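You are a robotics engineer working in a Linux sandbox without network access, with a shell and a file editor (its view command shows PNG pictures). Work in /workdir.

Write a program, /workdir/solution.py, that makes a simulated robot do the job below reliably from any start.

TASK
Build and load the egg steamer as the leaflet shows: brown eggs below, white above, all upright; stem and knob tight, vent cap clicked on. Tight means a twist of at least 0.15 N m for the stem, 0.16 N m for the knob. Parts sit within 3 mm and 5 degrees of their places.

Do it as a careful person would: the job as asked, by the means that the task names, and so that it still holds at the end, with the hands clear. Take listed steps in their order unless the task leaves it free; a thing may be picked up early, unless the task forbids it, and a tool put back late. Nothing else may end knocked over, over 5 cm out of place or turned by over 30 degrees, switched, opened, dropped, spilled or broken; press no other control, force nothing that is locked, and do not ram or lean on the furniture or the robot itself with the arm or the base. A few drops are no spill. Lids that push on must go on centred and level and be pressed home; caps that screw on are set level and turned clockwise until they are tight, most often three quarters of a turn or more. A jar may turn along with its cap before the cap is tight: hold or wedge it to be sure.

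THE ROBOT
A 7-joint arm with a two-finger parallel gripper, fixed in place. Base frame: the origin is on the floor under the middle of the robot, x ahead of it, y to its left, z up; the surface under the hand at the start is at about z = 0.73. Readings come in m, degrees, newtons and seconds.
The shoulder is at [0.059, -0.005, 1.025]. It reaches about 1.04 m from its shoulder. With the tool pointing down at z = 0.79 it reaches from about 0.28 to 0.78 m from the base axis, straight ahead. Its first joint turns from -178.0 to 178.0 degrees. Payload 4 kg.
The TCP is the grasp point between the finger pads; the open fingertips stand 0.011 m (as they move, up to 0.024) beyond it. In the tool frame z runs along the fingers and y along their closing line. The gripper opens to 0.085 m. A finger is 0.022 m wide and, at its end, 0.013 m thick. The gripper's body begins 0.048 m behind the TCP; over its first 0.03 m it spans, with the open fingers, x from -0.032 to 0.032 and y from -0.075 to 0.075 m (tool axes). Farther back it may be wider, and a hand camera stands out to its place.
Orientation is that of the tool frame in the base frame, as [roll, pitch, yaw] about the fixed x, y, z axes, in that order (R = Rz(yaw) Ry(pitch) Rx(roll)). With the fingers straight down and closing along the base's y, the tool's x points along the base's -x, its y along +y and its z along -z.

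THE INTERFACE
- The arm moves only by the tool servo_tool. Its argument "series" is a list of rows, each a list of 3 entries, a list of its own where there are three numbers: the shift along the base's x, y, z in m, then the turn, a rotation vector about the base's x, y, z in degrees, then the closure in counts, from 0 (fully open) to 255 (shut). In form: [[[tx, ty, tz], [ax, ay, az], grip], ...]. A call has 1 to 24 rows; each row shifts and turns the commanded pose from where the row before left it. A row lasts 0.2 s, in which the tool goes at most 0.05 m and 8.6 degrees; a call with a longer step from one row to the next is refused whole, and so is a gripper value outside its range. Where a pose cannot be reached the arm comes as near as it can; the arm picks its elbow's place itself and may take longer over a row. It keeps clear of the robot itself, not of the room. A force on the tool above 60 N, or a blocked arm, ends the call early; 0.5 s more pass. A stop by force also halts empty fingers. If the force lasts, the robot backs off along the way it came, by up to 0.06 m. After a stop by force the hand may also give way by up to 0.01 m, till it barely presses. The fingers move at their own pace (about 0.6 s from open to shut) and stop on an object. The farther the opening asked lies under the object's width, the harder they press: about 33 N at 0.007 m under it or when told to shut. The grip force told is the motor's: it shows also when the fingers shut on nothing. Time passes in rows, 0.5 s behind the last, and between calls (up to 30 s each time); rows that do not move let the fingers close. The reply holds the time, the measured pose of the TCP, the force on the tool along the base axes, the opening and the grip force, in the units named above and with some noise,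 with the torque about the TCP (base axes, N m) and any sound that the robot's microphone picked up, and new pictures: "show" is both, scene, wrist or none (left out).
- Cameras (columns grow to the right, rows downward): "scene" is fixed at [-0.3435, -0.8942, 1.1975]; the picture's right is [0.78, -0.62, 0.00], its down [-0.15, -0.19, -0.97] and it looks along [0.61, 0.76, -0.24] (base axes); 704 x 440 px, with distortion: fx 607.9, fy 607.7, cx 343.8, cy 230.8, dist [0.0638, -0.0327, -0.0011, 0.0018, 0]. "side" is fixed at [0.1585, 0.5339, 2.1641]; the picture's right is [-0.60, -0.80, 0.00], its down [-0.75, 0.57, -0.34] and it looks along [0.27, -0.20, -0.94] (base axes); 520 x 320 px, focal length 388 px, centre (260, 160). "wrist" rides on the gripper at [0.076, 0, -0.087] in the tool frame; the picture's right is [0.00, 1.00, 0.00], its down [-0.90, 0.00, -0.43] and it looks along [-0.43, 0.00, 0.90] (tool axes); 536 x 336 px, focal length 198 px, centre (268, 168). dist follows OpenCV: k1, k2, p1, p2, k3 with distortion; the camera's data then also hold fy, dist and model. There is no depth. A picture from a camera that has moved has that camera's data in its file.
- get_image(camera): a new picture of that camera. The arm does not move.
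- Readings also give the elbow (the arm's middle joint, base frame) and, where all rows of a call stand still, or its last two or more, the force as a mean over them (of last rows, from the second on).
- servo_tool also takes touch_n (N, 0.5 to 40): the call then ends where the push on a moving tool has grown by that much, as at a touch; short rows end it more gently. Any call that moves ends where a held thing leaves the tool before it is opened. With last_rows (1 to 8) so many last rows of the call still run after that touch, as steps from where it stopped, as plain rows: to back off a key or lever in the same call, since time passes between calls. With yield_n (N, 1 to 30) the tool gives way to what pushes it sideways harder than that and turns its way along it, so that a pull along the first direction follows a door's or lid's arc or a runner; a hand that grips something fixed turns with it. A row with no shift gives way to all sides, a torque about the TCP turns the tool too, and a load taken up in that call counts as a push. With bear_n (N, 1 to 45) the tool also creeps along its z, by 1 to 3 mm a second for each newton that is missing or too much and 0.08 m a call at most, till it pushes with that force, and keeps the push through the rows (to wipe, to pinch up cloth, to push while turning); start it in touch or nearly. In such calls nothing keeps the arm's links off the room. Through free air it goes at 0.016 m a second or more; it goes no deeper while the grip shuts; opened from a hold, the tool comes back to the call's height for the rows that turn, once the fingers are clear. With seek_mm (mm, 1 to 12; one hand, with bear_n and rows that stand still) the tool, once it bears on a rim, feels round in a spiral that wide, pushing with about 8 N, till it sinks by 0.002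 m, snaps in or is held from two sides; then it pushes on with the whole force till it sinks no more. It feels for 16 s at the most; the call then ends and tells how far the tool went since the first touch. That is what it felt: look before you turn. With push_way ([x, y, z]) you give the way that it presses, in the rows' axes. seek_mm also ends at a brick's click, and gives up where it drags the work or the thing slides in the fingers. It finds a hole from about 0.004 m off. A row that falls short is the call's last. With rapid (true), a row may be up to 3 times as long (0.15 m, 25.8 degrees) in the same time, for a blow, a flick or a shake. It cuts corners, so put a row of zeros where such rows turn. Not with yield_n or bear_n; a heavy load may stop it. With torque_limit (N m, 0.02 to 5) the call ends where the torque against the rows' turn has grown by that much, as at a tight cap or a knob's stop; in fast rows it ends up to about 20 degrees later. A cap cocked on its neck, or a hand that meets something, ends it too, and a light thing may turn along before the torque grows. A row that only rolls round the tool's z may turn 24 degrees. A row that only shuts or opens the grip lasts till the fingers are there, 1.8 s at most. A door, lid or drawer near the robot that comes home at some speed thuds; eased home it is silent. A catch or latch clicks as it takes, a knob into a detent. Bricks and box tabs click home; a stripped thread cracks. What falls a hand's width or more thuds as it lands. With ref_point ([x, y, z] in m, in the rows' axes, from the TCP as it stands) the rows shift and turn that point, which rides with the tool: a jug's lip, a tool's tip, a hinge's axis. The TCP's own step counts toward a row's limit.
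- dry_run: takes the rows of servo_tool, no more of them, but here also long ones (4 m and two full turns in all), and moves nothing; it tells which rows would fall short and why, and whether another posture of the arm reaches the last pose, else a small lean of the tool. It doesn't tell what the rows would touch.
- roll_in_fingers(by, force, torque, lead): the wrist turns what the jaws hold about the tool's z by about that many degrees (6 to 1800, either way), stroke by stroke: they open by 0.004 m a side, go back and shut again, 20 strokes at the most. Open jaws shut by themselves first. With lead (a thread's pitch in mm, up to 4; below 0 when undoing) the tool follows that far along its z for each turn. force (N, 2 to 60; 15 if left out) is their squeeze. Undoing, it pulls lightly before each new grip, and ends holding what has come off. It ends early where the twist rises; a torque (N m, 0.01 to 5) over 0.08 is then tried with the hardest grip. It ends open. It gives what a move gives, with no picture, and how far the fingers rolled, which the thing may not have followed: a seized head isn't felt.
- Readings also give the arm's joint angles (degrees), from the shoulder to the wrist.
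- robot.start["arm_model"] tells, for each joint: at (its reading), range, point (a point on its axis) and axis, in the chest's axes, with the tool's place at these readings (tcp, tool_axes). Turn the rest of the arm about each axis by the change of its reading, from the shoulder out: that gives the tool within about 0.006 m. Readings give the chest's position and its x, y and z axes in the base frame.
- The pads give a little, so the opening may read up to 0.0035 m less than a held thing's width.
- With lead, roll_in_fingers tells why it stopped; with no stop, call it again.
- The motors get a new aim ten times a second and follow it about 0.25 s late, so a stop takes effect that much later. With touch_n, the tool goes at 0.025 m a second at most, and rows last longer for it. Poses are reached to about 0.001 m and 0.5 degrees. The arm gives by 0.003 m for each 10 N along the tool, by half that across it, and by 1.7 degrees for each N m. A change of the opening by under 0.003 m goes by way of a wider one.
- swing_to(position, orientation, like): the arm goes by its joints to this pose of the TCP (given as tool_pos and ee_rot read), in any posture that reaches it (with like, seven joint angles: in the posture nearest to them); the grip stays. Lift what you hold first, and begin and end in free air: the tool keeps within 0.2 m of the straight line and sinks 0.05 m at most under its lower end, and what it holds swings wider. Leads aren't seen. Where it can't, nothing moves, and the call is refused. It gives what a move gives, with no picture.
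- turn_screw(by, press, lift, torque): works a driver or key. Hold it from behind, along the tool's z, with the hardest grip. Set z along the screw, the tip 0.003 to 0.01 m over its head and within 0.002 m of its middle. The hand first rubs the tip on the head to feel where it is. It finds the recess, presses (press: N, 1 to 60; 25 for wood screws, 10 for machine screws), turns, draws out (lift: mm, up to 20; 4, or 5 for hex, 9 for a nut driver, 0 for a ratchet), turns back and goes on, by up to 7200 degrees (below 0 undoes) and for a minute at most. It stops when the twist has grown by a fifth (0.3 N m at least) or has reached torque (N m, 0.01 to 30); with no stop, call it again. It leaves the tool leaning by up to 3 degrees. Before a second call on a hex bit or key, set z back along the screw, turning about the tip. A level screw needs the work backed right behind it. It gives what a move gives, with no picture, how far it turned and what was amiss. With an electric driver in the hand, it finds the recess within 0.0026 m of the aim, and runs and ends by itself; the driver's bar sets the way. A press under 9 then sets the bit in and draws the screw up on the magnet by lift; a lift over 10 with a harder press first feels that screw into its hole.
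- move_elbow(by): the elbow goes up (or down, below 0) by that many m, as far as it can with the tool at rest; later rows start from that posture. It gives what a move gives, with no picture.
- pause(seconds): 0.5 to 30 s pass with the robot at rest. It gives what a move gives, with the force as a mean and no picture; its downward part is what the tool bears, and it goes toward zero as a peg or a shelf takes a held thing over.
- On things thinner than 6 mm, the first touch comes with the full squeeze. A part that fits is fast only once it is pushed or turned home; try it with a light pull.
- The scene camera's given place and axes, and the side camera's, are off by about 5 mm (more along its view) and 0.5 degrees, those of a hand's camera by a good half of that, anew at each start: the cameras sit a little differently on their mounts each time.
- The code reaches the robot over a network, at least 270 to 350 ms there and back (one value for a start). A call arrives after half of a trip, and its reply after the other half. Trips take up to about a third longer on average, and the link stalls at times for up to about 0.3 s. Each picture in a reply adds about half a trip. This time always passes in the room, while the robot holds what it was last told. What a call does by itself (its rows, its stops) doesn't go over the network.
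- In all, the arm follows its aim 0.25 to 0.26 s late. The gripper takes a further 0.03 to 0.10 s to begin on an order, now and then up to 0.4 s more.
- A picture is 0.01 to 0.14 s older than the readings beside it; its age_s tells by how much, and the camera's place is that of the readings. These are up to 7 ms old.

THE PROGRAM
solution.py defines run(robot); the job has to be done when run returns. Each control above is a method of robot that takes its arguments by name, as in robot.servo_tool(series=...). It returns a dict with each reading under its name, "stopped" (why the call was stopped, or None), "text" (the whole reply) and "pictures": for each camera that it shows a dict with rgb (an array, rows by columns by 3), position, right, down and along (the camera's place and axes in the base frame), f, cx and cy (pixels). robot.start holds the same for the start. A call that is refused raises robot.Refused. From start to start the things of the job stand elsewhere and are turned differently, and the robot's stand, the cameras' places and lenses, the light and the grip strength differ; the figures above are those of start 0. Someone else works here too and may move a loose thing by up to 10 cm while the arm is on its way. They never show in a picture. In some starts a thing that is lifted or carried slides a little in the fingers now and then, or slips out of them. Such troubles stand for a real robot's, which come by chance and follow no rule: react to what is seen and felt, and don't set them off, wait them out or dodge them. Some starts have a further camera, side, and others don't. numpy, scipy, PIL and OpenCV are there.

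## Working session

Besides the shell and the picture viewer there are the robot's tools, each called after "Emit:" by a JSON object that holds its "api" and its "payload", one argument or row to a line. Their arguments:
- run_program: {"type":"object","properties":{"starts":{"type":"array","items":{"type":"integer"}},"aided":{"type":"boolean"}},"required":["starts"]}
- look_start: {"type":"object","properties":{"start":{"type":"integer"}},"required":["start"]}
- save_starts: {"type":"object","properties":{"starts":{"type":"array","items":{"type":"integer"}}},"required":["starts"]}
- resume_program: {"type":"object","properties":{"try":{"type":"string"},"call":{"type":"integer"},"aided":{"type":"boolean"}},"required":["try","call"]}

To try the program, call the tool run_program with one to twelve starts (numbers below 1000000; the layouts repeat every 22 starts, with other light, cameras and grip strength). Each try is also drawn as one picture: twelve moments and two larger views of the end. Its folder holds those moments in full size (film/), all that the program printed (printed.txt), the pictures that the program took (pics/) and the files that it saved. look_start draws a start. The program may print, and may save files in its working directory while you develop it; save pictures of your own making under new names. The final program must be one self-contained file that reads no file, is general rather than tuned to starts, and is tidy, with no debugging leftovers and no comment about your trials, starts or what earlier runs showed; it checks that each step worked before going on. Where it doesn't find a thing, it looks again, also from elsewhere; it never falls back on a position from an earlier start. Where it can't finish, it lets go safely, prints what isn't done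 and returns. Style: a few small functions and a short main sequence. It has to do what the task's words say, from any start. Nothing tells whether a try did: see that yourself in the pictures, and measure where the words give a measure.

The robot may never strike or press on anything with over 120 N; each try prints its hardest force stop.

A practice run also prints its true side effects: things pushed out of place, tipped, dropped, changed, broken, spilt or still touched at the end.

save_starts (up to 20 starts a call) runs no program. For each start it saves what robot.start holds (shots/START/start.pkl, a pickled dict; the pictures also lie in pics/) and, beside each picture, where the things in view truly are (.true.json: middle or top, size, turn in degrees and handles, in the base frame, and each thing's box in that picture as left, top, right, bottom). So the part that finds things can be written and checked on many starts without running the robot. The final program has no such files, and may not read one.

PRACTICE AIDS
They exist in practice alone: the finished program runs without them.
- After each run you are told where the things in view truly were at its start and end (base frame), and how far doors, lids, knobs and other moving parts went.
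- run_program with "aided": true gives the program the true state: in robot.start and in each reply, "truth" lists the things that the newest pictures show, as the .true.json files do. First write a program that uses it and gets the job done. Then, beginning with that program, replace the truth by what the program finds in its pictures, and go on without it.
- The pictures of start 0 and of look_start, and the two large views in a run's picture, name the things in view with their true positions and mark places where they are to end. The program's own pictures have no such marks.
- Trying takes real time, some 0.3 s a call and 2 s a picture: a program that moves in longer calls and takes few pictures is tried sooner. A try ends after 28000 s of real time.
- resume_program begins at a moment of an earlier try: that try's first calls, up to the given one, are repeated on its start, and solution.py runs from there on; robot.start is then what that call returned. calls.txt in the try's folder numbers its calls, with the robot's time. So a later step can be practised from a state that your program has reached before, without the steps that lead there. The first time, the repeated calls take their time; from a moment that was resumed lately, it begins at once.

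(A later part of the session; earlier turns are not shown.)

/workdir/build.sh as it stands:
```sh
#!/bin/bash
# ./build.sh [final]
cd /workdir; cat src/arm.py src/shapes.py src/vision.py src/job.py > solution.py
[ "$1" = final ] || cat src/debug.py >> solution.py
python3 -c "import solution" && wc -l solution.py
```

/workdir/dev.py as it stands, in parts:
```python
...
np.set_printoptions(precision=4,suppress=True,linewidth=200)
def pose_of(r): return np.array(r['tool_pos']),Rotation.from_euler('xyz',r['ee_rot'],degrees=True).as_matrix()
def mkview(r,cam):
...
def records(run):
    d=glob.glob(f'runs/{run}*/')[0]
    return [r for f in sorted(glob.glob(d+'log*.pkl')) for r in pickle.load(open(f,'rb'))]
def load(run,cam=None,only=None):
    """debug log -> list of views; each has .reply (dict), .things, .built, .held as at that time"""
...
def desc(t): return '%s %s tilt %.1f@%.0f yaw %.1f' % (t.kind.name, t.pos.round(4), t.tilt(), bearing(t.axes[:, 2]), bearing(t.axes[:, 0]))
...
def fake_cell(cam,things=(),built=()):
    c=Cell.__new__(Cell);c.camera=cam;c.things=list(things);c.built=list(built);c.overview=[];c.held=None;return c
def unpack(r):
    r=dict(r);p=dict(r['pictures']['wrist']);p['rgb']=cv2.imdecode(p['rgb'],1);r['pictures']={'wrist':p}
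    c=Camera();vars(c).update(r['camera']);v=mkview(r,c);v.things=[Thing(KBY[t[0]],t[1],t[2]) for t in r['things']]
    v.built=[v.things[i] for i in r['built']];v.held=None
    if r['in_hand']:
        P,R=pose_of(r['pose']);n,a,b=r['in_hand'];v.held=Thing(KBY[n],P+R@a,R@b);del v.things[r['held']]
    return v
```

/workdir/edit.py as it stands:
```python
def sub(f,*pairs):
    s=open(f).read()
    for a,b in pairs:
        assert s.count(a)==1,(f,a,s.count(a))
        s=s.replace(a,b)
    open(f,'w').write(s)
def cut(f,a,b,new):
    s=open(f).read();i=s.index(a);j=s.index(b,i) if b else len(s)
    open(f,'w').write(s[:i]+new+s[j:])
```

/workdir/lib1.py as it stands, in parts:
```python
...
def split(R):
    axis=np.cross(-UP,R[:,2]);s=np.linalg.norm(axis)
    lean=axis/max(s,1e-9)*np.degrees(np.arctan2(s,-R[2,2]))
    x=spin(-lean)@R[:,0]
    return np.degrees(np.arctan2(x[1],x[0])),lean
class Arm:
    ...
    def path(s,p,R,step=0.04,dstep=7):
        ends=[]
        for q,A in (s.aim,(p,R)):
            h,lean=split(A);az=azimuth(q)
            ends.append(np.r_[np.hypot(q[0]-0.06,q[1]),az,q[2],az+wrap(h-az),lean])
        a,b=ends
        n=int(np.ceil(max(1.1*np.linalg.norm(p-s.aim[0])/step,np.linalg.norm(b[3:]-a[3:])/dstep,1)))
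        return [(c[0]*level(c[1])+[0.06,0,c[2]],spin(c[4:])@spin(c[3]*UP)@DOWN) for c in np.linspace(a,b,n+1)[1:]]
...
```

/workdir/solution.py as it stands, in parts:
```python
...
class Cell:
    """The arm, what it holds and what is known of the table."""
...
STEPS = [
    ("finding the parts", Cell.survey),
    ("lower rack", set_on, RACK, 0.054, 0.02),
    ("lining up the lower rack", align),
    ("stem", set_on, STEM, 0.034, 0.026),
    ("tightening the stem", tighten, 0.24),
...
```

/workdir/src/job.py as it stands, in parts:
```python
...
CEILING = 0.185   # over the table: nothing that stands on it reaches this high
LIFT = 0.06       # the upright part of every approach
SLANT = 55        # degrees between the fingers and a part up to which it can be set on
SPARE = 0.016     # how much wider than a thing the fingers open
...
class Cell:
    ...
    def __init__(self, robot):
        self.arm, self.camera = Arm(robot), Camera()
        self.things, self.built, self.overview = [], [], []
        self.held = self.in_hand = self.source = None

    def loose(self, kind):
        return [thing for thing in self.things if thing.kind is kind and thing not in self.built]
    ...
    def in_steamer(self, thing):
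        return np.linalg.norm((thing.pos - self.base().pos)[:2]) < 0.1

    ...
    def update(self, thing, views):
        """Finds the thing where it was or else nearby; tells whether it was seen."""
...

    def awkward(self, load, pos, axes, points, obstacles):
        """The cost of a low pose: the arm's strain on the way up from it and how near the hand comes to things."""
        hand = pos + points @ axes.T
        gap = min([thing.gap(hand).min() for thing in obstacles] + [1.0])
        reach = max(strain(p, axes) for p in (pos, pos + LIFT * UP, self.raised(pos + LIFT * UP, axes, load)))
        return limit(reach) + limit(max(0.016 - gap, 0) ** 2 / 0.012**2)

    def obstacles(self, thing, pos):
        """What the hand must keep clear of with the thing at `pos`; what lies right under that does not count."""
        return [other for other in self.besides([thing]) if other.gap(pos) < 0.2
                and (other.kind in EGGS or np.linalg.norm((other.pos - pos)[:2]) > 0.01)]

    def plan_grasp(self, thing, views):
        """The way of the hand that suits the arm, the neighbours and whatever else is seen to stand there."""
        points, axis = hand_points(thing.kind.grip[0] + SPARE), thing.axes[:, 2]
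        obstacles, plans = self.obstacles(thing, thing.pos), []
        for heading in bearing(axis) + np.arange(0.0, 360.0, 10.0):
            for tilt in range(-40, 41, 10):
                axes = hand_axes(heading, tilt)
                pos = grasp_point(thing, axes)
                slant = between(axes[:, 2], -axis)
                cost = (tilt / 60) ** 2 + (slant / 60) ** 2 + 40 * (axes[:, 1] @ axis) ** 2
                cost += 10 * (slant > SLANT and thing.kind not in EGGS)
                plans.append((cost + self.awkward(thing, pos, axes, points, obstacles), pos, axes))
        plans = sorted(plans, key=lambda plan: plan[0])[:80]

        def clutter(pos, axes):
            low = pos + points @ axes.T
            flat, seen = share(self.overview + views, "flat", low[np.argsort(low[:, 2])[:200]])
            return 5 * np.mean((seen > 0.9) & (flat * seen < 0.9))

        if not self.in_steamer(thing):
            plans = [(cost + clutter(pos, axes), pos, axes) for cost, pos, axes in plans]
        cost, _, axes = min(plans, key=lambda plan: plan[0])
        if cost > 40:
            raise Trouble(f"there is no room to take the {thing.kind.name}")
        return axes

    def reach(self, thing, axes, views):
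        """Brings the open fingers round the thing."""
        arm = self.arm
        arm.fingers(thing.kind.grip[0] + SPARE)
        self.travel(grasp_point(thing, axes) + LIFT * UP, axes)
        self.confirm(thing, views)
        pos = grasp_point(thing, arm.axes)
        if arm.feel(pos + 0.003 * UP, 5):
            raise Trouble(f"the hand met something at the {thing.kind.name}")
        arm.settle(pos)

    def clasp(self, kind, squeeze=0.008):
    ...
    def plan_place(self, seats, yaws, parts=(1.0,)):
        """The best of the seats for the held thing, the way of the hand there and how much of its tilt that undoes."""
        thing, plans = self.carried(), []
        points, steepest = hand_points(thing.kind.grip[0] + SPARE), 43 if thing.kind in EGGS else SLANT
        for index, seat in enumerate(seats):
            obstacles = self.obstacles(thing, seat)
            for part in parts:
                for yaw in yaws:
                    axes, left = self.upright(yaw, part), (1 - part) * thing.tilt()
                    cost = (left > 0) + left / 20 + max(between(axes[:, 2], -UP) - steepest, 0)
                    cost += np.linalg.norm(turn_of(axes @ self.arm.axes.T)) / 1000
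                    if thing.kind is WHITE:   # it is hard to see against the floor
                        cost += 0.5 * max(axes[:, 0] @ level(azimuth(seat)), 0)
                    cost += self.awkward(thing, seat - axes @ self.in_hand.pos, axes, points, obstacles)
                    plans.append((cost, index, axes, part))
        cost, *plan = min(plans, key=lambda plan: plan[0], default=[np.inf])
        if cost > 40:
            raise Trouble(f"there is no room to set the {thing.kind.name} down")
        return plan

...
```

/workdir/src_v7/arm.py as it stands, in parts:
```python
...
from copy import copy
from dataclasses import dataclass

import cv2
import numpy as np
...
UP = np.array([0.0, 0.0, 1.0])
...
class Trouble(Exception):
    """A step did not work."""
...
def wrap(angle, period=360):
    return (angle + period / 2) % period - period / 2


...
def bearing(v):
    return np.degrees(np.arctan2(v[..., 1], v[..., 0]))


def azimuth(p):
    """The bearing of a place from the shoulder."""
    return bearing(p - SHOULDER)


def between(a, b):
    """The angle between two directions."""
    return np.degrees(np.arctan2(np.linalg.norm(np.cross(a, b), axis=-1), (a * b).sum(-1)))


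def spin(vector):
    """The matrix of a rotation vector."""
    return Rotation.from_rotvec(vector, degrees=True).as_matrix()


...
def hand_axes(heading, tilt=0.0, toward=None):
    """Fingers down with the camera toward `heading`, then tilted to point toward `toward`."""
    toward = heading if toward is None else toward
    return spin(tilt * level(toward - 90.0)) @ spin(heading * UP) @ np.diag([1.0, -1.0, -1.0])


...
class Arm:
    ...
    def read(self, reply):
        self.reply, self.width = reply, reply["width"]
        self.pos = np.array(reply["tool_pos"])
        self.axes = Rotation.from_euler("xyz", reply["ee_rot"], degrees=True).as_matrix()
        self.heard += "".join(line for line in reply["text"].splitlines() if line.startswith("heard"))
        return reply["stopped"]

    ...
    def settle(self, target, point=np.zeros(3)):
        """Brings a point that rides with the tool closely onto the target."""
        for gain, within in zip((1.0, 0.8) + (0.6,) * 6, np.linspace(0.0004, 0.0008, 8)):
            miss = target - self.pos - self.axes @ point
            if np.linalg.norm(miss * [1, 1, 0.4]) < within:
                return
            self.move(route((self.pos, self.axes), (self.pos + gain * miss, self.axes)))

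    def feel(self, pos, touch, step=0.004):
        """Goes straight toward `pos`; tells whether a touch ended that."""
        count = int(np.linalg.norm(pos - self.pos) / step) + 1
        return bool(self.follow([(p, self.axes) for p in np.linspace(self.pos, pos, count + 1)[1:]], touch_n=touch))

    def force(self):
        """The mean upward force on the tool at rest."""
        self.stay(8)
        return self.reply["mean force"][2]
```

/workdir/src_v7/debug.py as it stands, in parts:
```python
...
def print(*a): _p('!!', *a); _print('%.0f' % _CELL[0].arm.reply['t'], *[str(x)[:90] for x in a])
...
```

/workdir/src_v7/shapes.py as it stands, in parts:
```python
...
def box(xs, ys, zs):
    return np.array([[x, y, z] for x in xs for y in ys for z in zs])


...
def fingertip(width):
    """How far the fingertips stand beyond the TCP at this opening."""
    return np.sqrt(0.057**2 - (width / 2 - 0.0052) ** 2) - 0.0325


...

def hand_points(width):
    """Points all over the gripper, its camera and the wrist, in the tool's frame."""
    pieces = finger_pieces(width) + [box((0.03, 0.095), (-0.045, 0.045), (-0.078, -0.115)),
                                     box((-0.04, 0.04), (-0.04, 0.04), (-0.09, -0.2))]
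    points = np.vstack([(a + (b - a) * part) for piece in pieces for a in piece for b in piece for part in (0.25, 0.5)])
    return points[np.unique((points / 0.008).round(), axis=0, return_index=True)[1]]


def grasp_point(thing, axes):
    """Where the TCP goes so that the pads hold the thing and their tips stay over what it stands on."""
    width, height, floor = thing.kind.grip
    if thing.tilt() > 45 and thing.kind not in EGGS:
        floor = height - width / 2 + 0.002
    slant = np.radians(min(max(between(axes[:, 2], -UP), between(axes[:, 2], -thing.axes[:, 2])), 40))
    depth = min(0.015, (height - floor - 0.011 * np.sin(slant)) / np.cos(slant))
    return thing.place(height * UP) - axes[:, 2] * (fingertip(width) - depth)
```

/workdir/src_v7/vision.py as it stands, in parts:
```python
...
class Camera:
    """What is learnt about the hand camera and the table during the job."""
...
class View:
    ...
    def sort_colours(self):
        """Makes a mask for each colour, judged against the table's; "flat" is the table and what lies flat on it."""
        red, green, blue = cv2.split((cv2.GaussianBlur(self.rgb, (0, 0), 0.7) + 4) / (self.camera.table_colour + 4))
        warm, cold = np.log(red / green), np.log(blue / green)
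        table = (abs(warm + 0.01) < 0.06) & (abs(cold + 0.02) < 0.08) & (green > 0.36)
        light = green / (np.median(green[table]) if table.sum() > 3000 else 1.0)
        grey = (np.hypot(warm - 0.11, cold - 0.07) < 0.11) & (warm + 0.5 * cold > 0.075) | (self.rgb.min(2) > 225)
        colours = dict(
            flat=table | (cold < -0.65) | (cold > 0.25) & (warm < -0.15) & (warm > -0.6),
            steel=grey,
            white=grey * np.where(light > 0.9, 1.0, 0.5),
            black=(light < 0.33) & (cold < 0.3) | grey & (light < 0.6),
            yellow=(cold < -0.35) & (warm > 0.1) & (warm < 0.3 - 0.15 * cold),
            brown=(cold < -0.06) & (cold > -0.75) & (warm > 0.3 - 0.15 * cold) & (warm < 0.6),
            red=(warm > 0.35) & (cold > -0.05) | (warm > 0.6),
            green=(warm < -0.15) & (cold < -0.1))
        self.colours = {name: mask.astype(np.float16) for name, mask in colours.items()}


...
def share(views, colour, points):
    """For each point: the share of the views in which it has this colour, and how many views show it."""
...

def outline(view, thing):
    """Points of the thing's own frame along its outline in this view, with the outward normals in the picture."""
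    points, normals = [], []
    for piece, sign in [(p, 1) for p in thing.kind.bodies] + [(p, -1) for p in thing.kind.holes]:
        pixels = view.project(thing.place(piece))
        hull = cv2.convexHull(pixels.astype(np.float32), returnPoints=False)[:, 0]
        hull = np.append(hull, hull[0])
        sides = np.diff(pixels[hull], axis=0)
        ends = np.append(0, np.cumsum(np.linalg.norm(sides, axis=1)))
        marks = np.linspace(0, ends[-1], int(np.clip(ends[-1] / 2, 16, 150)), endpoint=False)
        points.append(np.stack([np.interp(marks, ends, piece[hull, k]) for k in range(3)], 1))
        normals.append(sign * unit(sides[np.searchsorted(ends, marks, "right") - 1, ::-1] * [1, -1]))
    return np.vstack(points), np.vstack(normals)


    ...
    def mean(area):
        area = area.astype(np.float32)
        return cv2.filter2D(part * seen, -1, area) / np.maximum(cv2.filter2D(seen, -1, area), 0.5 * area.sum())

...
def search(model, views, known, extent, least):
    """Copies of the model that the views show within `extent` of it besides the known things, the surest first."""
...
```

View /workdir/v/a.png

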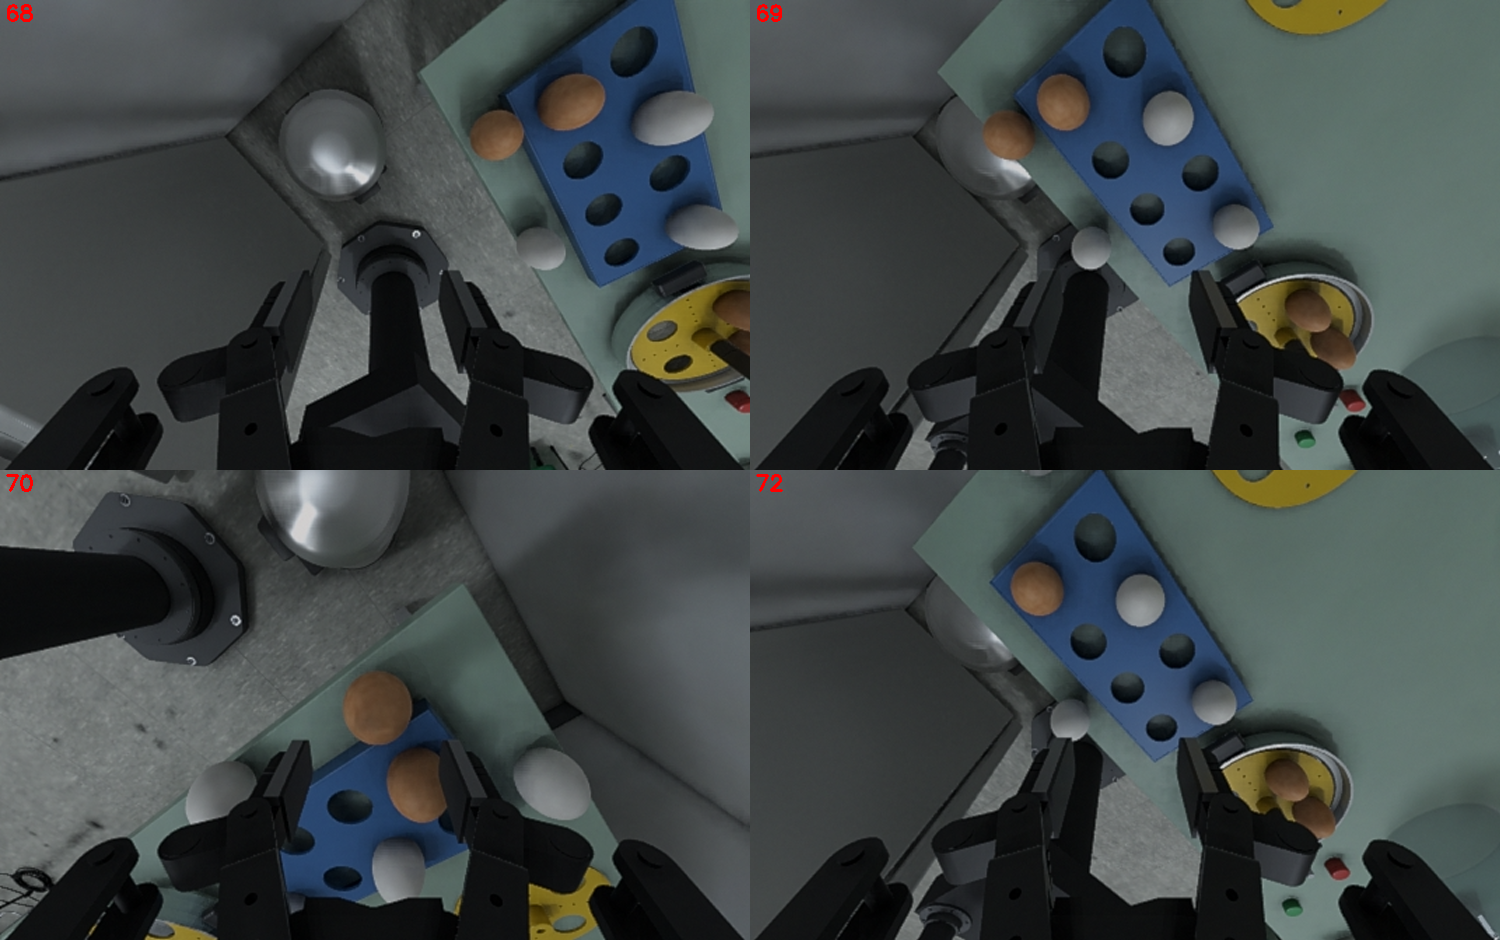

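```bash
cd /workdir && cat > t39.py <<'EOF'
import re,glob,sys,numpy as np,collections
S=collections.defaultdict(list)
for f in sorted(sum([glob.glob(f'runs/{a}_*/trace.txt') for a in sys.argv[1:]],[])):
    kind=None;prev=None;pos=None
    L=open(f).read().split('\n')
    for i,l in enumerate(L):
        m=re.search(r'> reach (.*)',l)
        if m: kind=m[1];prev=None;felt=False
        m=re.search(r'#\d+ (\w+) \d+ (\{.*?\})? ?\[([^\]]*)\] F \[([^\]]*)\] Mz \S+ w (\S+) (\S+)',l)
        if not m or not kind: continue
        F=np.array(m[4].split(','),float);p=np.array(m[3].split(','),float)
        if m[2] and 'touch_n' in m[2]: felt=True
        mm=re.search(r'mean force: \[([^\]]*)\]',l)
        if felt and (mm or m[1]!='st'):
            Fm=np.array(mm[1].split(','),float) if mm else np.full(3,np.nan)
            lost=any('held thing left' in x for x in L[i:i+5])
            S[kind+(' hi' if p[2]>.8 else '')].append((prev[2],Fm[2],np.hypot(*Fm[:2])))
            if prev[2]>2.8 or abs(Fm[2])>6: print(f[5:17],l[:7],kind,p,'before',prev,'clasp',Fm,'LOST' if lost else '')
            kind=None
        prev=F
for k,v in S.items():
    v=np.array(v);print(k,len(v),'before: mean %.1f sd %.1f max %.1f | clasp z mean %.1f max %.1f  xy max %.1f'%(v[:,0].mean(),v[:,0].std(),v[:,0].max(),np.nanmean(v[:,1]),np.nanmax(v[:,1]),np.nanmax(v[:,2])))
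EOF
python3 t39.py 028 029 031 032 2>&1 | grep -v Warn | cut -c1-170 | tail -60; grep -c "hand met something" runs/0{28,29,31,32}_*/trace.txt | grep -v ":0"
```

```text
028_start52/ 1265.8  white egg [0.507  0.617  0.7742] before [0.5 0.6 6.1] clasp [ 1.12 -0.44  8.62] 
028_start56/  476.3  brown egg [0.4635 0.4494 0.7718] before [-1.   1.3  8.2] clasp [ 0.22  1.47 10.33] 
028_start57/  614.6  brown egg [0.4652 0.4955 0.7719] before [ 0.5 -0.2  5.2] clasp [0.78 1.41 7.72] 
028_start60/ 1276.0  white egg [0.5954 0.2599 0.7719] before [-1.5  2.7 11.6] clasp [-1.7   0.48 16.49] 
031_start100  477.4  brown egg [0.4623 0.4506 0.7721] before [0.6 0.  5.2] clasp [1.3  0.63 7.75] 
031_start101  630.7  brown egg [0.4645 0.4949 0.7718] before [1.8 0.8 6.4] clasp [1.59 1.35 8.76] 
031_start92/  577.2  brown egg [0.4139 0.476  0.772 ] before [-1.   0.6  5. ] clasp [0.59 0.8  8.14] 
031_start96/ 1314.4  white egg [0.5065 0.6158 0.7734] before [-0.6 -0.5  4.6] clasp [ 0.24 -0.46  5.88] 
032_start106  910.7  knob [ 0.5616 -0.2499  0.7581] before [-0.1 -0.6  3.3] clasp [-0.82 -1.05  3.42] 
032_start108  668.9  brown egg [0.5416 0.5064 0.7663] before [ 0.3 -0.7  4.4] clasp [-0.06  0.28  1.94] 
032_start109 1477.1  white egg [0.414  0.3503 0.7719] before [ 0.1 -1.8  9.6] clasp [ 0.64 -1.55 13.04] 
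032_start114  632.3  brown egg [0.4121 0.4764 0.7716] before [0.7 1.2 8.2] clasp [ 0.8   1.47 12.25] LOST
rack 103 before: mean 0.1 sd 0.5 max 1.9 | clasp z mean 0.2 max 1.4  xy max 0.5
stem 49 before: mean 0.1 sd 0.5 max 1.6 | clasp z mean 0.1 max 3.3  xy max 0.9
stem hi 48 before: mean 0.0 sd 0.5 max 1.3 | clasp z mean -0.0 max 0.2  xy max 0.4
brown egg 233 before: mean 0.2 sd 1.2 max 8.2 | clasp z mean 0.4 max 12.2  xy max 2.1
knob 45 before: mean 0.0 sd 0.8 max 3.3 | clasp z mean 0.3 max 3.4  xy max 1.3
knob hi 45 before: mean 0.0 sd 0.5 max 1.0 | clasp z mean -0.0 max 0.3  xy max 0.6
white egg 186 before: mean 0.2 sd 1.3 max 11.6 | clasp z mean 0.4 max 16.5  xy max 1.8
dome hi 71 before: mean 0.1 sd 0.5 max 1.4 | clasp z mean 0.3 max 2.1  xy max 1.2
vent cap 46 before: mean -0.1 sd 0.4 max 0.9 | clasp z mean 0.1 max 1.7  xy max 0.4
white egg hi 30 before: mean -0.1 sd 0.5 max 1.1 | clasp z mean 0.1 max 0.5  xy max 1.0
rack hi 10 before: mean -0.2 sd 0.6 max 1.2 | clasp z mean 0.1 max 0.3  xy max 0.4
```

```bash
cd /workdir && sed 's/ q \[[^]]*\]//' runs/028_start60/trace.txt | grep -E "^12(7[6-9]|8).*(#|!!)" | cut -c1-170 | head; cat > /tmp/e3.py <<'EOF'
import sys; sys.path.insert(0,'/workdir')
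from edit import sub
sub('src/vision.py',
('''        """Makes a mask for each colour, judged against the table's; "flat" is the table and what lies flat on it."""
''','''        """Makes a mask for each colour, judged against the table's."""
'''),
('''        colours = dict(
            flat=table | (cold < -0.65) | (cold > 0.25) & (warm < -0.15) & (warm > -0.6),
''','''        flat = table | (cold < -0.65)   # the table and the racks
        colours = dict(
            flat=flat,
            low=flat | (cold > 0.25) & (warm < -0.15) & (warm > -0.6),   # those and the egg holder
'''))
sub('src/job.py',
('''LIFT = 0.06 ''','''HOLDER = 0.02     # the height of the egg holder
LIFT = 0.06 '''),
('''        self.held = self.in_hand = self.source = None
''','''        self.held = self.in_hand = self.source = None
        self.bumps = []   # the closing lines with which the fingers have just met something
'''),
('''    def plan_grasp(self, thing, views):
''','''    def clutter(self, hand, views):
        """The cost of those of the hand's lowest points that no view shows to lie in free air."""
        hand = hand[np.argsort(hand[:, 2])[:200]]
        deep = hand[:, 2] < self.camera.table + HOLDER
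        (flat, seen), (low, _) = share(views, "flat", hand), share(views, "low", hand)
        return ((seen > 0.9) & (np.where(deep, flat, low) * seen < 0.9)) @ np.where(deep, 0.15, 0.025)

    def plan_grasp(self, thing, views):
'''),
('''                cost += 10 * (slant > SLANT and thing.kind not in EGGS)
''','''                cost += 10 * (slant > SLANT and thing.kind not in EGGS)
                cost += 2 * sum(abs(axes[:, 1] @ line) > 0.85 for line in self.bumps)
'''),
('''        plans = sorted(plans, key=lambda plan: plan[0])[:80]

        def clutter(pos, axes):
            low = pos + points @ axes.T
            flat, seen = share(self.overview + views, "flat", low[np.argsort(low[:, 2])[:200]])
            return 5 * np.mean((seen > 0.9) & (flat * seen < 0.9))

        if not self.in_steamer(thing):
            plans = [(cost + clutter(pos, axes), pos, axes) for cost, pos, axes in plans]
''','''        if not self.in_steamer(thing):
            plans = [(cost + self.clutter(pos + points @ axes.T, self.overview + views), pos, axes)
                     for cost, pos, axes in sorted(plans, key=lambda plan: plan[0])[:80]]
'''),
('''        """Brings the open fingers round the thing."""
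''','''        """Brings the open fingers round the thing; less deep where they keep meeting something."""
'''),
('''        pos = grasp_point(thing, arm.axes)
        if arm.feel(pos + 0.003 * UP, 5):
            raise Trouble(f"the hand met something at the {thing.kind.name}")
        arm.settle(pos)
''','''        pos = grasp_point(thing, arm.axes) + 0.006 * (len(self.bumps) > 1) * UP
        touched = arm.feel(pos + 0.003 * UP, 5)
        if not touched:
            arm.settle(pos)
        if touched or arm.force() > 2.5:
            self.bumps.append(arm.axes[:, 1])
            raise Trouble(f"the hand met something at the {thing.kind.name}")
        self.bumps = []
'''))
EOF
python3 /tmp/e3.py && cat > t40.py <<'EOF'
# replan the grasps of the logs; true clearance of the fingertips from the holder, old (as run) vs new
from dev import *
import re
def clearance(h,pos,axes,w):
    P=np.vstack([pos+box(np.linspace(-.011,.011,5),[s*(x/2+d) for s in(1,-1) for d in(0,.0065,.013)],[fingertip(x)])@axes.T for x in(w,w+SPARE)])
    own=(P-h['centre'])@spin(h['yaw']*UP);d=abs(own)-np.array(h['size'])/2
    return np.where((d>0).any(1),np.linalg.norm(np.maximum(d,0),axis=1),d[:,:2].max(1)).min()*1000
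for run in sys.argv[1:]:
    R=records(run);tr=open(glob.glob(f'runs/{run}*/trace.txt')[0]).read().split('\n')
    first=[i for i,r in enumerate(R) if r['tag'] in('survey','hunt')];first=[i for i in first if i<30]
    cam=Camera();vars(cam).update(R[first[-1]+1]['camera'])
    def V(i):
        r=dict(R[i]);r['camera']=vars(cam);return unpack(r)
    over=[V(i) for i in first];pics=[];out=[]
    for l in tr:
        m=re.search(r' pic (\d+)',l)
        if m: pics.append(int(m[1]))
        m=re.search(r'grasp heading (\S+) tilt (\S+)',l)
        if not m or pics[-1]+1>=len(R): continue
        k=pics[-1]+1;v=V(k);p,a=pose_of(R[k]['pose'])
        if R[k]['tag']!='reach': continue
        th=min(v.things,key=lambda t:np.linalg.norm(grasp_point(t,a)+LIFT*UP-p));c=fake_cell(cam,v.things,v.built);c.bumps=[];c.overview=over
        if c.in_steamer(th): continue
        t0=time.time();new=c.plan_grasp(th,[V(k-1),V(k-2)]);dt=time.time()-t0
        H=[t for r in R[:k+1] for t in r['truth'] or [] if 'holder' in t['name']][-1]
        co,cn=(clearance(H,grasp_point(th,x),x,th.kind.grip[0]) for x in(a,new))
        f=lambda x:'%d/%d'%(wrap(bearing(x[:,0])-azimuth(th.pos)),round(between(x[:,2],-UP)))
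        on=th.kind in EGGS and th.pos[2]>cam.table+.029
        if (min(co,cn)<4 and not on) or abs(between(new[:,2],-UP)-between(a[:,2],-UP))>5: out.append('%s%s %s c%.0f -> %s c%.0f'%(th.kind.name[:5],'(H)'*int(on),f(a),co,f(new),cn))
    print(run,'%.1fs'%dt,' | '.join(out),flush=True)
EOF
(python3 t40.py 032_start114 032_start109 032_start108 032_start106 032_start104 032_start105 032_start107 032_start110 032_start111 032_start112 032_start113 032_start124 > /tmp/o1.txt 2>&1 &  python3 t40.py 031_start100 031_start101 031_start92 031_start96 031_start93 031_start94 031_start95 031_start97 031_start99 031_start103 031_start89 031_start90 > /tmp/o2.txt 2>&1; wait); cat /tmp/o1.txt /tmp/o2.txt
```

```text
1276.0      #524 st 1  [0.5954, 0.2599, 0.7719] F [-2.9, -0.2, 18.0] Mz -0.03 w 0.0422 11.6 ['mean force: [-1.7, 0.48, 16.49]']
1277.7      #525 st 3  [0.5921, 0.2591, 0.8211] F [0.2, -0.7, -0.6] Mz -0.03 w 0.0422 11.1 
1279.1      #526 st 1  [0.5953, 0.2588, 0.8319] F [0.0, -0.1, 0.0] Mz 0.01 w 0.0422 11.3 
1280.2      #527 st 16  [0.4756, 0.0301, 0.9542] F [-0.2, 0.2, -0.3] Mz -0.01 w 0.0422 11.5 
1284.5      #528 swing_to 0  [0.4764, 0.0291, 0.9541] F [-0.3, -0.4, -0.9] Mz 0.01 w 0.0422 11.3 
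1287.8      #529 st 2  [0.4756, 0.0278, 0.9102] F [-0.2, 0.0, -0.2] Mz 0.0 w 0.0422 11.7 
1289.0      #531 st 2  [0.4773, 0.0325, 0.8685] F [0.3, -1.0, -0.6] Mz -0.01 w 0.0422 11.0 
Traceback (most recent call last):
  File "/workdir/t40.py", line 22, in <module>
    th=min(v.things,key=lambda t:np.linalg.norm(grasp_point(t,a)+LIFT*UP-p));c=fake_cell(cam,v.things,v.built);c.bumps=[];c.overview=over
  File "/workdir/t40.py", line 22, in <lambda>
    th=min(v.things,key=lambda t:np.linalg.norm(grasp_point(t,a)+LIFT*UP-p));c=fake_cell(cam,v.things,v.built);c.bumps=[];c.overview=over
                                                ~~~~~~~~~~~^^^^^
  File "src/shapes.py", line 123, in grasp_point
    width, height, floor = thing.kind.grip
    ^^^^^^^^^^^^^^^^^^^^
ValueError: not enough values to unpack (expected 3, got 0)
Traceback (most recent call last):
  File "/workdir/t40.py", line 22, in <module>
    th=min(v.things,key=lambda t:np.linalg.norm(grasp_point(t,a)+LIFT*UP-p));c=fake_cell(cam,v.things,v.built);c.bumps=[];c.overview=over
  File "/workdir/t40.py", line 22, in <lambda>
    th=min(v.things,key=lambda t:np.linalg.norm(grasp_point(t,a)+LIFT*UP-p));c=fake_cell(cam,v.things,v.built);c.bumps=[];c.overview=over
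                                                ~~~~~~~~~~~^^^^^
  File "src/shapes.py", line 123, in grasp_point
    width, height, floor = thing.kind.grip
    ^^^^^^^^^^^^^^^^^^^^
ValueError: not enough values to unpack (expected 3, got 0)
```

```bash
cd /workdir && sed -i 's/th=min(v.things,key/th=min([t for t in v.things if t.kind is not PAN],key/' t40.py && (python3 t40.py 032_start114 032_start109 032_start108 032_start106 032_start104 032_start105 032_start107 032_start110 032_start111 032_start112 032_start113 032_start124 > /tmp/o1.txt 2>&1 &  python3 t40.py 031_start100 031_start101 031_start92 031_start96 031_start93 031_start94 031_start95 031_start97 031_start99 031_start103 031_start89 031_start90 > /tmp/o2.txt 2>&1; wait); cat /tmp/o1.txt /tmp/o2.txt
```

```text
032_start114 1.5s brown 88/0 c-3 -> -81/0 c1
032_start109 1.9s white 0/0 c-14 -> 0/0 c-14
032_start108 1.5s brown 9/10 c-1 -> 0/10 c3
032_start106 1.2s brown 86/0 c1 -> 86/0 c1
032_start104 1.3s 
032_start105 1.2s white -69/10 c3 -> -69/10 c3
032_start107 1.4s white 89/0 c3 -> 89/0 c3
032_start110 1.5s white 20/10 c1 -> 31/10 c8
032_start111 1.3s brown 152/0 c1 -> 152/0 c0
032_start112 1.2s 
032_start113 1.5s 
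032_start124 1.2s white(H) 35/10 c4 -> 25/0 c4
031_start100 1.3s brown 90/0 c-12 -> -69/0 c-1 | white(H) 16/0 c5 -> 16/10 c4 | dome 10/10 c405 -> 10/20 c405
031_start101 1.9s brown -97/0 c-17 -> -67/0 c-1 | dome -19/10 c415 -> -39/20 c425
031_start92 1.3s brown 89/0 c-3 -> -90/0 c-3
031_start96 1.4s brown(H) 12/0 c4 -> 13/10 c4 | white 12/20 c-2 -> 22/20 c4 | dome 29/0 c440 -> 29/10 c441
031_start93 2.4s 
031_start94 1.6s brown 34/10 c23 -> -125/20 c11 | dome -6/0 c454 -> -6/10 c455
031_start95 1.5s dome 15/0 c429 -> -44/10 c447
031_start97 1.4s white -4/10 c27 -> 16/20 c21 | dome 71/0 c418 -> 21/10 c415
031_start99 1.3s white 24/10 c1 -> 24/10 c1
031_start103 1.2s white -33/10 c1 -> -33/10 c1 | white(H) -8/10 c4 -> 31/20 c4 | dome -13/1 c390 -> -23/10 c393
031_start89 1.3s dome 0/10 c388 -> 9/20 c387 | dome -1/10 c386 -> 9/20 c385
031_start90 1.3s dome -51/0 c411 -> -51/10 c413
```

```bash
cd /workdir && grep -n "def clutter" -A8 src/job.py && cat > t41.py <<'EOF'
from dev import *
import re
exec(open('t40.py').read().split('for run in')[0].split('import re')[1])
run,xy=sys.argv[1],np.array(sys.argv[2:4],float)
R=records(run);first=[i for i,r in enumerate(R) if r['tag'] in('survey','hunt') and i<30]
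cam=Camera();vars(cam).update(R[first[-1]+1]['camera'])
def V(i):
    r=dict(R[i]);r['camera']=vars(cam);return unpack(r)
k=[i for i,r in enumerate(R) if r['tag']=='reach' and np.linalg.norm(np.array(r['pose']['tool_pos'][:2])-xy)<.02][0]
v=V(k);th=min(v.things,key=lambda t:np.linalg.norm(t.pos[:2]-xy));c=fake_cell(cam,v.things,v.built);c.bumps=[];views=[V(i) for i in first]+[V(k-1),V(k-2)]
H=[t for r in R[:k+1] for t in r['truth'] or [] if 'holder' in t['name']][-1];print(desc(th),H)
pts=hand_points(th.kind.grip[0]+SPARE);obs=c.obstacles(th,th.pos)
for h in range(-150,151,15):
    ax=hand_axes(azimuth(th.pos)+h);p=grasp_point(th,ax);hand=p+pts@ax.T
    print(h,'awk %.2f clutter %.2f deep %d true %.0f'%(c.awkward(th,p,ax,pts,obs),c.clutter(hand,views),(hand[:,2]<cam.table+HOLDER).sum(),clearance(H,p,ax,th.kind.grip[0])))
g=np.stack(np.meshgrid(th.pos[0]+np.arange(-.08,.08,.001),th.pos[1]+np.arange(-.08,.08,.001),[cam.table+.016]),-1)[:,:,0]
f,s=share(views,'flat',g);l,_=share(views,'low',g)
own=(g-H['centre'])@spin(H['yaw']*UP);ins=(abs(own[...,:2])<np.array(H['size'][:2])/2).all(-1).astype(np.uint8);edge=cv2.morphologyEx(ins,cv2.MORPH_GRADIENT,np.ones((2,2)))>0
ims=[]
for m in (f*s>.9,f,l-f):
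    im=np.repeat((m*255).astype(np.uint8)[...,None],3,2);im[edge]=(0,0,255);ims.append(cv2.resize(im,None,fx=2.5,fy=2.5,interpolation=0))
cv2.imwrite('v/'+sys.argv[4]+'.png',np.hstack(ims))
EOF
python3 t41.py 032_start109 .414 .350 p & python3 t41.py 031_start92 .414 .476 q > /tmp/o2.txt; wait; cat /tmp/o2.txt; python3 -c "
import cv2,numpy as np
cv2.imwrite('v/a.png',np.vstack([cv2.imread('v/p.png'),cv2.imread('v/q.png')]))"
```

```text
243:    def clutter(self, hand, views):
244-        """The cost of those of the hand's lowest points that no view shows to lie in free air."""
245-        hand = hand[np.argsort(hand[:, 2])[:200]]
246-        deep = hand[:, 2] < self.camera.table + HOLDER
247-        (flat, seen), (low, _) = share(views, "flat", hand), share(views, "low", hand)
248-        return ((seen > 0.9) & (np.where(deep, flat, low) * seen < 0.9)) @ np.where(deep, 0.15, 0.025)
249-
250-    def plan_grasp(self, thing, views):
251-        """The way of the hand that suits the arm, the neighbours and whatever else is seen to stand there."""
white egg [0.4124 0.3485 0.7556] tilt 4.3@-125 yaw 3.0 {'name': 'egg holder', 'centre': [0.503, 0.37, 0.74], 'size': [0.258, 0.134, 0.02], 'yaw': -90.0, 'tilt': 0, 'foot_top_z': [0.73, 0.75]}
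-150 awk 0.53 clutter 0.93 deep 0 true -20
-135 awk 0.21 clutter 1.25 deep 0 true -19
-120 awk 0.03 clutter 1.05 deep 0 true -20
-105 awk 0.00 clutter 0.68 deep 0 true -19
-90 awk 0.00 clutter 0.33 deep 0 true -14
-75 awk 0.00 clutter 0.03 deep 0 true -7
-60 awk 0.00 clutter 0.00 deep 0 true 2
-45 awk 0.00 clutter 0.00 deep 0 true 12
-30 awk 0.00 clutter 0.08 deep 0 true 2
-15 awk 0.00 clutter 0.15 deep 0 true -7
0 awk 0.00 clutter 0.08 deep 0 true -14
15 awk 0.00 clutter 0.60 deep 0 true -18
30 awk 0.00 clutter 0.90 deep 0 true -20
45 awk 0.00 clutter 1.30 deep 0 true -19
60 awk 0.00 clutter 1.02 deep 0 true -20
75 awk 0.00 clutter 0.60 deep 0 true -19
90 awk 0.00 clutter 0.27 deep 0 true -14
105 awk 0.00 clutter 0.03 deep 0 true -7
120 awk 0.03 clutter 0.00 deep 0 true 2
135 awk 0.21 clutter 0.03 deep 0 true 12
150 awk 0.53 clutter 0.08 deep 0 true 2
brown egg [0.4121 0.4755 0.7564] tilt 2.1@-87 yaw 0.7 {'name': 'egg holder', 'centre': [0.503, 0.37, 0.74], 'size': [0.258, 0.134, 0.02], 'yaw': -90.0, 'tilt': 0, 'foot_top_z': [0.73, 0.75]}
-150 awk 167.77 clutter 1.75 deep 12 true -19
-135 awk 203.69 clutter 1.80 deep 12 true -20
-120 awk 35.19 clutter 1.22 deep 12 true -17
-105 awk 0.07 clutter 0.50 deep 12 true -10
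-90 awk 0.00 clutter 0.00 deep 12 true -2
-75 awk 0.00 clutter 0.00 deep 12 true 3
-60 awk 0.00 clutter 0.00 deep 12 true 10
-45 awk 0.00 clutter 0.00 deep 12 true 7
-30 awk 0.00 clutter 0.03 deep 12 true -3
-15 awk 0.59 clutter 0.50 deep 12 true -11
0 awk 137.80 clutter 0.87 deep 12 true -17
15 awk 208.19 clutter 1.65 deep 12 true -20
30 awk 167.24 clutter 1.95 deep 12 true -19
45 awk 203.48 clutter 1.68 deep 12 true -20
60 awk 35.16 clutter 1.47 deep 12 true -17
75 awk 0.08 clutter 0.50 deep 12 true -10
90 awk 0.00 clutter 0.30 deep 12 true -2
105 awk 0.00 clutter 0.00 deep 12 true 3
120 awk 0.03 clutter 0.00 deep 12 true 10
135 awk 0.21 clutter 0.00 deep 12 true 7
150 awk 0.53 clutter 0.32 deep 12 true -3
```

View /workdir/v/a.png

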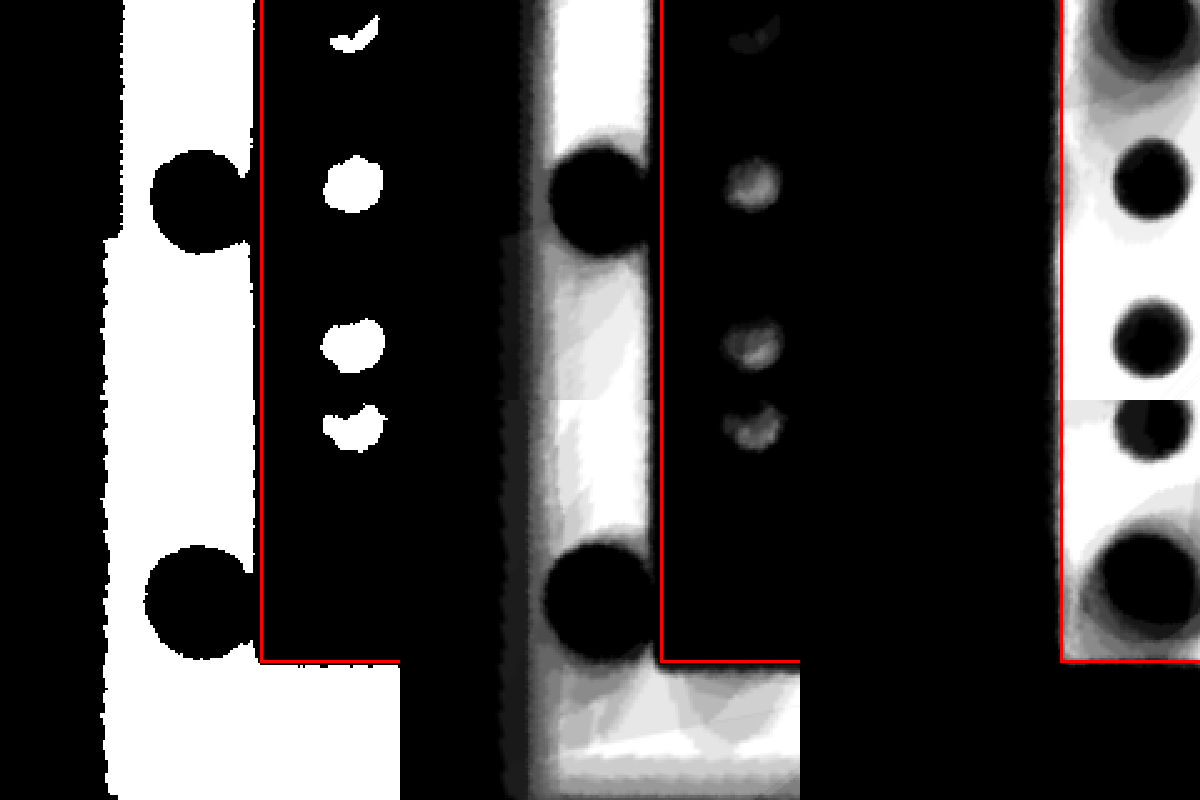

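```bash
cd /workdir && cat > /tmp/e4.py <<'EOF'
import sys; sys.path.insert(0,'/workdir')
from edit import sub, cut
sub('src/arm.py',('from dataclasses import dataclass\n','from dataclasses import dataclass\nfrom functools import lru_cache\n'))
sub('src/shapes.py',
('''def hand_points(width):
''','''@lru_cache(None)
def hand_points(width):
'''),
('''def grasp_point(thing, axes):
''','''def footprint(width):
    """Points over and closely round the fingertips, in the tool's frame."""
    out = width / 2 + np.linspace(0, 0.017, 5)
    return box(np.linspace(-0.015, 0.015, 7), np.append(out, -out), (fingertip(width),))


def grasp_point(thing, axes):
'''))
sub('src/vision.py',
('''def outline(view, thing):
''','''def blocked(views, colour, points):
    """The share of the points that are in view but never seen against this colour."""
    part, seen = share(views, colour, points)
    return np.mean((seen > 0.9) & (part * seen < 0.9))


def outline(view, thing):
'''))
sub('src/job.py',
('''    def clutter(self, hand, views):
        """The cost of those of the hand's lowest points that no view shows to lie in free air."""
        hand = hand[np.argsort(hand[:, 2])[:200]]
        deep = hand[:, 2] < self.camera.table + HOLDER
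        (flat, seen), (low, _) = share(views, "flat", hand), share(views, "low", hand)
        return ((seen > 0.9) & (np.where(deep, flat, low) * seen < 0.9)) @ np.where(deep, 0.15, 0.025)
''','''    def clutter(self, thing, pos, axes, views):
        """The cost of a grasp for those of the hand's lowest points that no view shows to lie in free air."""
        width, _, floor = thing.kind.grip
        hand = pos + hand_points(width + SPARE) @ axes.T
        cost = 5 * blocked(views, "low", hand[np.argsort(hand[:, 2])[:200]])
        if thing.pos[2] + floor < self.camera.table + HOLDER:
            cost += 15 * blocked(views, "flat", pos + footprint(width + SPARE) @ axes.T)
        return cost
'''),
('self.clutter(pos + points @ axes.T, self.overview + views)','self.clutter(thing, pos, axes, self.overview + views)'),
('def awkward(self, load, pos, axes, points, obstacles):','def awkward(self, load, pos, axes, obstacles):'),
('''        hand = pos + points @ axes.T
        gap = min(''','''        hand = pos + hand_points(load.kind.grip[0] + SPARE) @ axes.T
        gap = min('''),
('''        points, axis = hand_points(thing.kind.grip[0] + SPARE), thing.axes[:, 2]
        obstacles, plans = self.obstacles(thing, thing.pos), []
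''','''        axis, obstacles, plans = thing.axes[:, 2], self.obstacles(thing, thing.pos), []
'''),
('self.awkward(thing, pos, axes, points, obstacles)','self.awkward(thing, pos, axes, obstacles)'),
('''        points, steepest = hand_points(thing.kind.grip[0] + SPARE), 43 if thing.kind in EGGS else SLANT
''','''        steepest = 43 if thing.kind in EGGS else SLANT
'''),
('axes, points, obstacles)\n                    plans','axes, obstacles)\n                    plans'))
EOF
python3 /tmp/e4.py && ./build.sh && (python3 t40.py 032_start114 032_start109 032_start108 032_start106 032_start104 032_start105 032_start107 032_start110 032_start111 032_start112 032_start113 032_start124 > /tmp/o1.txt 2>&1 &  python3 t40.py 031_start100 031_start101 031_start92 031_start96 031_start93 031_start94 031_start95 031_start97 031_start99 031_start103 031_start89 031_start90 > /tmp/o2.txt 2>&1; wait); cat /tmp/o1.txt /tmp/o2.txt | sed 's/| dome[^|]*//g'
```

```text
1241 solution.py
032_start114 1.4s brown 88/0 c-3 -> -61/0 c10
032_start109 2.4s brown 46/30 c46 -> 46/40 c47 | white 0/0 c-14 -> -39/0 c9 | white -34/0 c7 -> -44/10 c13
032_start108 2.3s brown 9/10 c-1 -> -10/10 c11 | white 25/30 c128 -> 34/40 c125
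032_start106 2.0s brown 86/0 c1 -> 106/0 c12
032_start104 2.3s 
032_start105 2.5s white -69/10 c3 -> -49/10 c16
032_start107 3.7s white 89/0 c3 -> -80/0 c9
032_start110 2.3s white 20/10 c1 -> 31/10 c8
032_start111 2.9s brown 152/0 c1 -> 152/0 c0 | brown 23/20 c24 -> 23/30 c25 | white 35/30 c48 -> 35/40 c48
032_start112 1.8s brown 113/0 c24 -> -56/10 c33 | knob -10/20 c186 -> 0/0 c185
032_start113 2.6s 
032_start124 2.5s brown 80/10 c9 -> 60/0 c20 | white(H) 35/10 c4 -> 25/0 c4
031_start100 1.7s brown 90/0 c-12 -> -49/0 c12 | white(H) 16/0 c5 -> 16/10 c4 
031_start101 1.9s brown -97/0 c-17 -> -47/0 c8 
031_start92 3.4s brown 89/0 c-3 -> 109/0 c5
031_start96 2.6s brown(H) 12/0 c4 -> 13/10 c4 | brown 72/20 c29 -> -57/10 c28 | white 12/20 c-2 -> 32/20 c11 
031_start93 2.2s 
031_start94 2.9s brown 34/10 c23 -> -125/20 c11 
031_start95 2.3s dome 15/0 c429 -> -44/10 c447
031_start97 2.4s white 42/20 c45 -> 32/30 c49 | white -4/10 c27 -> 16/20 c21 
031_start99 1.8s white 24/10 c1 -> -5/10 c11
031_start103 2.3s brown -18/10 c11 -> -58/0 c21 | white -33/10 c1 -> -53/10 c12 | white(H) -8/10 c4 -> 31/20 c4 
031_start89 3.3s white 32/30 c51 -> 42/40 c52 
031_start90 1.8s brown 112/0 c23 -> -57/10 c31 | knob -10/20 c186 -> 0/10 c185 
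```

```bash
cd /workdir && python3 - <<'EOF'
from edit import sub
sub('src/job.py',
('''            cost += 15 * blocked(views, "flat", pos + footprint(width + SPARE) @ axes.T)
''','''            tips = pos + footprint(width + SPARE) @ axes.T
            cost += 15 * (blocked(views, "flat", tips) - blocked(views, "low", tips))
'''))
sub('t41.py',("c.awkward(th,p,ax,pts,obs),c.clutter(hand,views)","c.awkward(th,p,ax,obs),c.clutter(th,p,ax,views)"),("range(-150,151,15)","range(-165,166,15)"))
EOF
(python3 t40.py 032_start114 032_start109 032_start108 032_start106 032_start104 032_start105 032_start107 032_start110 032_start111 032_start112 032_start113 032_start124 > /tmp/o1.txt 2>&1 &  python3 t40.py 031_start100 031_start101 031_start92 031_start96 031_start93 031_start94 031_start95 031_start97 031_start99 031_start103 031_start89 031_start90 > /tmp/o2.txt 2>&1; wait); cat /tmp/o1.txt /tmp/o2.txt | sed 's/| dome[^|]*//g'; python3 t41.py 032_start111 .46 .45 p
```

```text
032_start114 1.6s brown 88/0 c-3 -> -61/0 c10
032_start109 5.1s white 0/0 c-14 -> -39/0 c9
032_start108 3.5s brown 9/10 c-1 -> 0/10 c3
032_start106 2.6s brown 86/0 c1 -> 106/0 c12
032_start104 3.4s 
032_start105 2.7s white -69/10 c3 -> -49/10 c16
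032_start107 3.8s white 89/0 c3 -> -80/0 c9
032_start110 3.9s white 20/10 c1 -> 31/10 c8
032_start111 3.2s brown 152/0 c1 -> 152/0 c0
032_start112 3.3s 
032_start113 2.7s 
032_start124 3.6s white(H) 35/10 c4 -> 25/0 c4
031_start100 2.5s brown 90/0 c-12 -> -49/0 c12 | white(H) 16/0 c5 -> 16/10 c4 
031_start101 3.8s brown -97/0 c-17 -> -47/0 c8 
031_start92 4.8s brown 89/0 c-3 -> 109/0 c5
031_start96 4.3s brown(H) 12/0 c4 -> 13/10 c4 | white 12/20 c-2 -> 32/20 c11 
031_start93 4.5s 
031_start94 3.5s brown 34/10 c23 -> -125/20 c11 
031_start95 3.0s dome 15/0 c429 -> -44/10 c447
031_start97 3.8s white -4/10 c27 -> 16/20 c21 
031_start99 2.4s white 24/10 c1 -> -5/10 c11
031_start103 2.8s white -33/10 c1 -> -53/10 c12 | white(H) -8/10 c4 -> 31/20 c4 
031_start89 3.0s dome 0/10 c388 -> 9/20 c387 
031_start90 2.9s dome -51/0 c411 -> -51/10 c413
brown egg [0.4604 0.4496 0.7558] tilt 1.5@162 yaw -2.2 {'name': 'egg holder', 'centre': [0.583, 0.413, 0.74], 'size': [0.258, 0.134, 0.02], 'yaw': -96.0, 'tilt': 0, 'foot_top_z': [0.73, 0.75]}
-165 awk 1.00 clutter 0.22 deep 12 true 15
-150 awk 0.53 clutter 0.38 deep 12 true 16
-135 awk 0.21 clutter 0.43 deep 12 true 15
-120 awk 0.03 clutter 0.28 deep 12 true 16
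-105 awk 0.00 clutter 0.05 deep 12 true 19
-90 awk 0.00 clutter 0.00 deep 12 true 25
-75 awk 0.00 clutter 0.00 deep 12 true 34
-60 awk 0.00 clutter 0.00 deep 12 true 44
-45 awk 0.00 clutter 0.00 deep 12 true 41
-30 awk 0.00 clutter 0.05 deep 12 true 31
-15 awk 0.00 clutter 0.00 deep 12 true 23
0 awk 0.00 clutter 0.05 deep 12 true 18
15 awk 0.00 clutter 0.28 deep 12 true 15
30 awk 0.00 clutter 0.53 deep 12 true 16
45 awk 0.00 clutter 0.38 deep 12 true 15
60 awk 0.00 clutter 0.22 deep 12 true 16
75 awk 0.00 clutter 0.05 deep 12 true 19
90 awk 0.00 clutter 0.00 deep 12 true 25
105 awk 0.00 clutter 0.00 deep 12 true 34
120 awk 0.03 clutter 0.00 deep 12 true 44
135 awk 0.21 clutter 0.00 deep 12 true 41
150 awk 0.53 clutter 0.05 deep 12 true 31
165 awk 1.00 clutter 0.00 deep 12 true 23
```

```bash
cd /workdir && cat resume.py && ./build.sh && python3 resume.py 032_start114 5 && cat >> solution.py <<'EOF'

HOLDER = 0.0   # test: plan as if there were no holder, so that the felt bump has to deal with it
_c2 = Cell.__init__
def _c3(s, robot):
    _c2(s, robot); del STEPS[1:]
Cell.__init__ = _c3
EOF
```

```text
"""python3 resume.py RUN STEP : appends the saved state to solution.py and prints the call number"""
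import pickle,glob,sys,numpy as np
f=glob.glob(f'runs/{sys.argv[1]}*/states.pkl')[0];S=pickle.load(open(f,'rb'))[int(sys.argv[2])]
def plain(x):
    if isinstance(x,dict): return {k:plain(v) for k,v in x.items()}
    if isinstance(x,(list,tuple)): return [plain(v) for v in x]
    return x.tolist() if hasattr(x,'tolist') else x
open('solution.py','a').write('RESUME = %r\n'%plain(S));print(f,'call',S['call'])
1242 solution.py
runs/032_start114/states.pkl call 231
```

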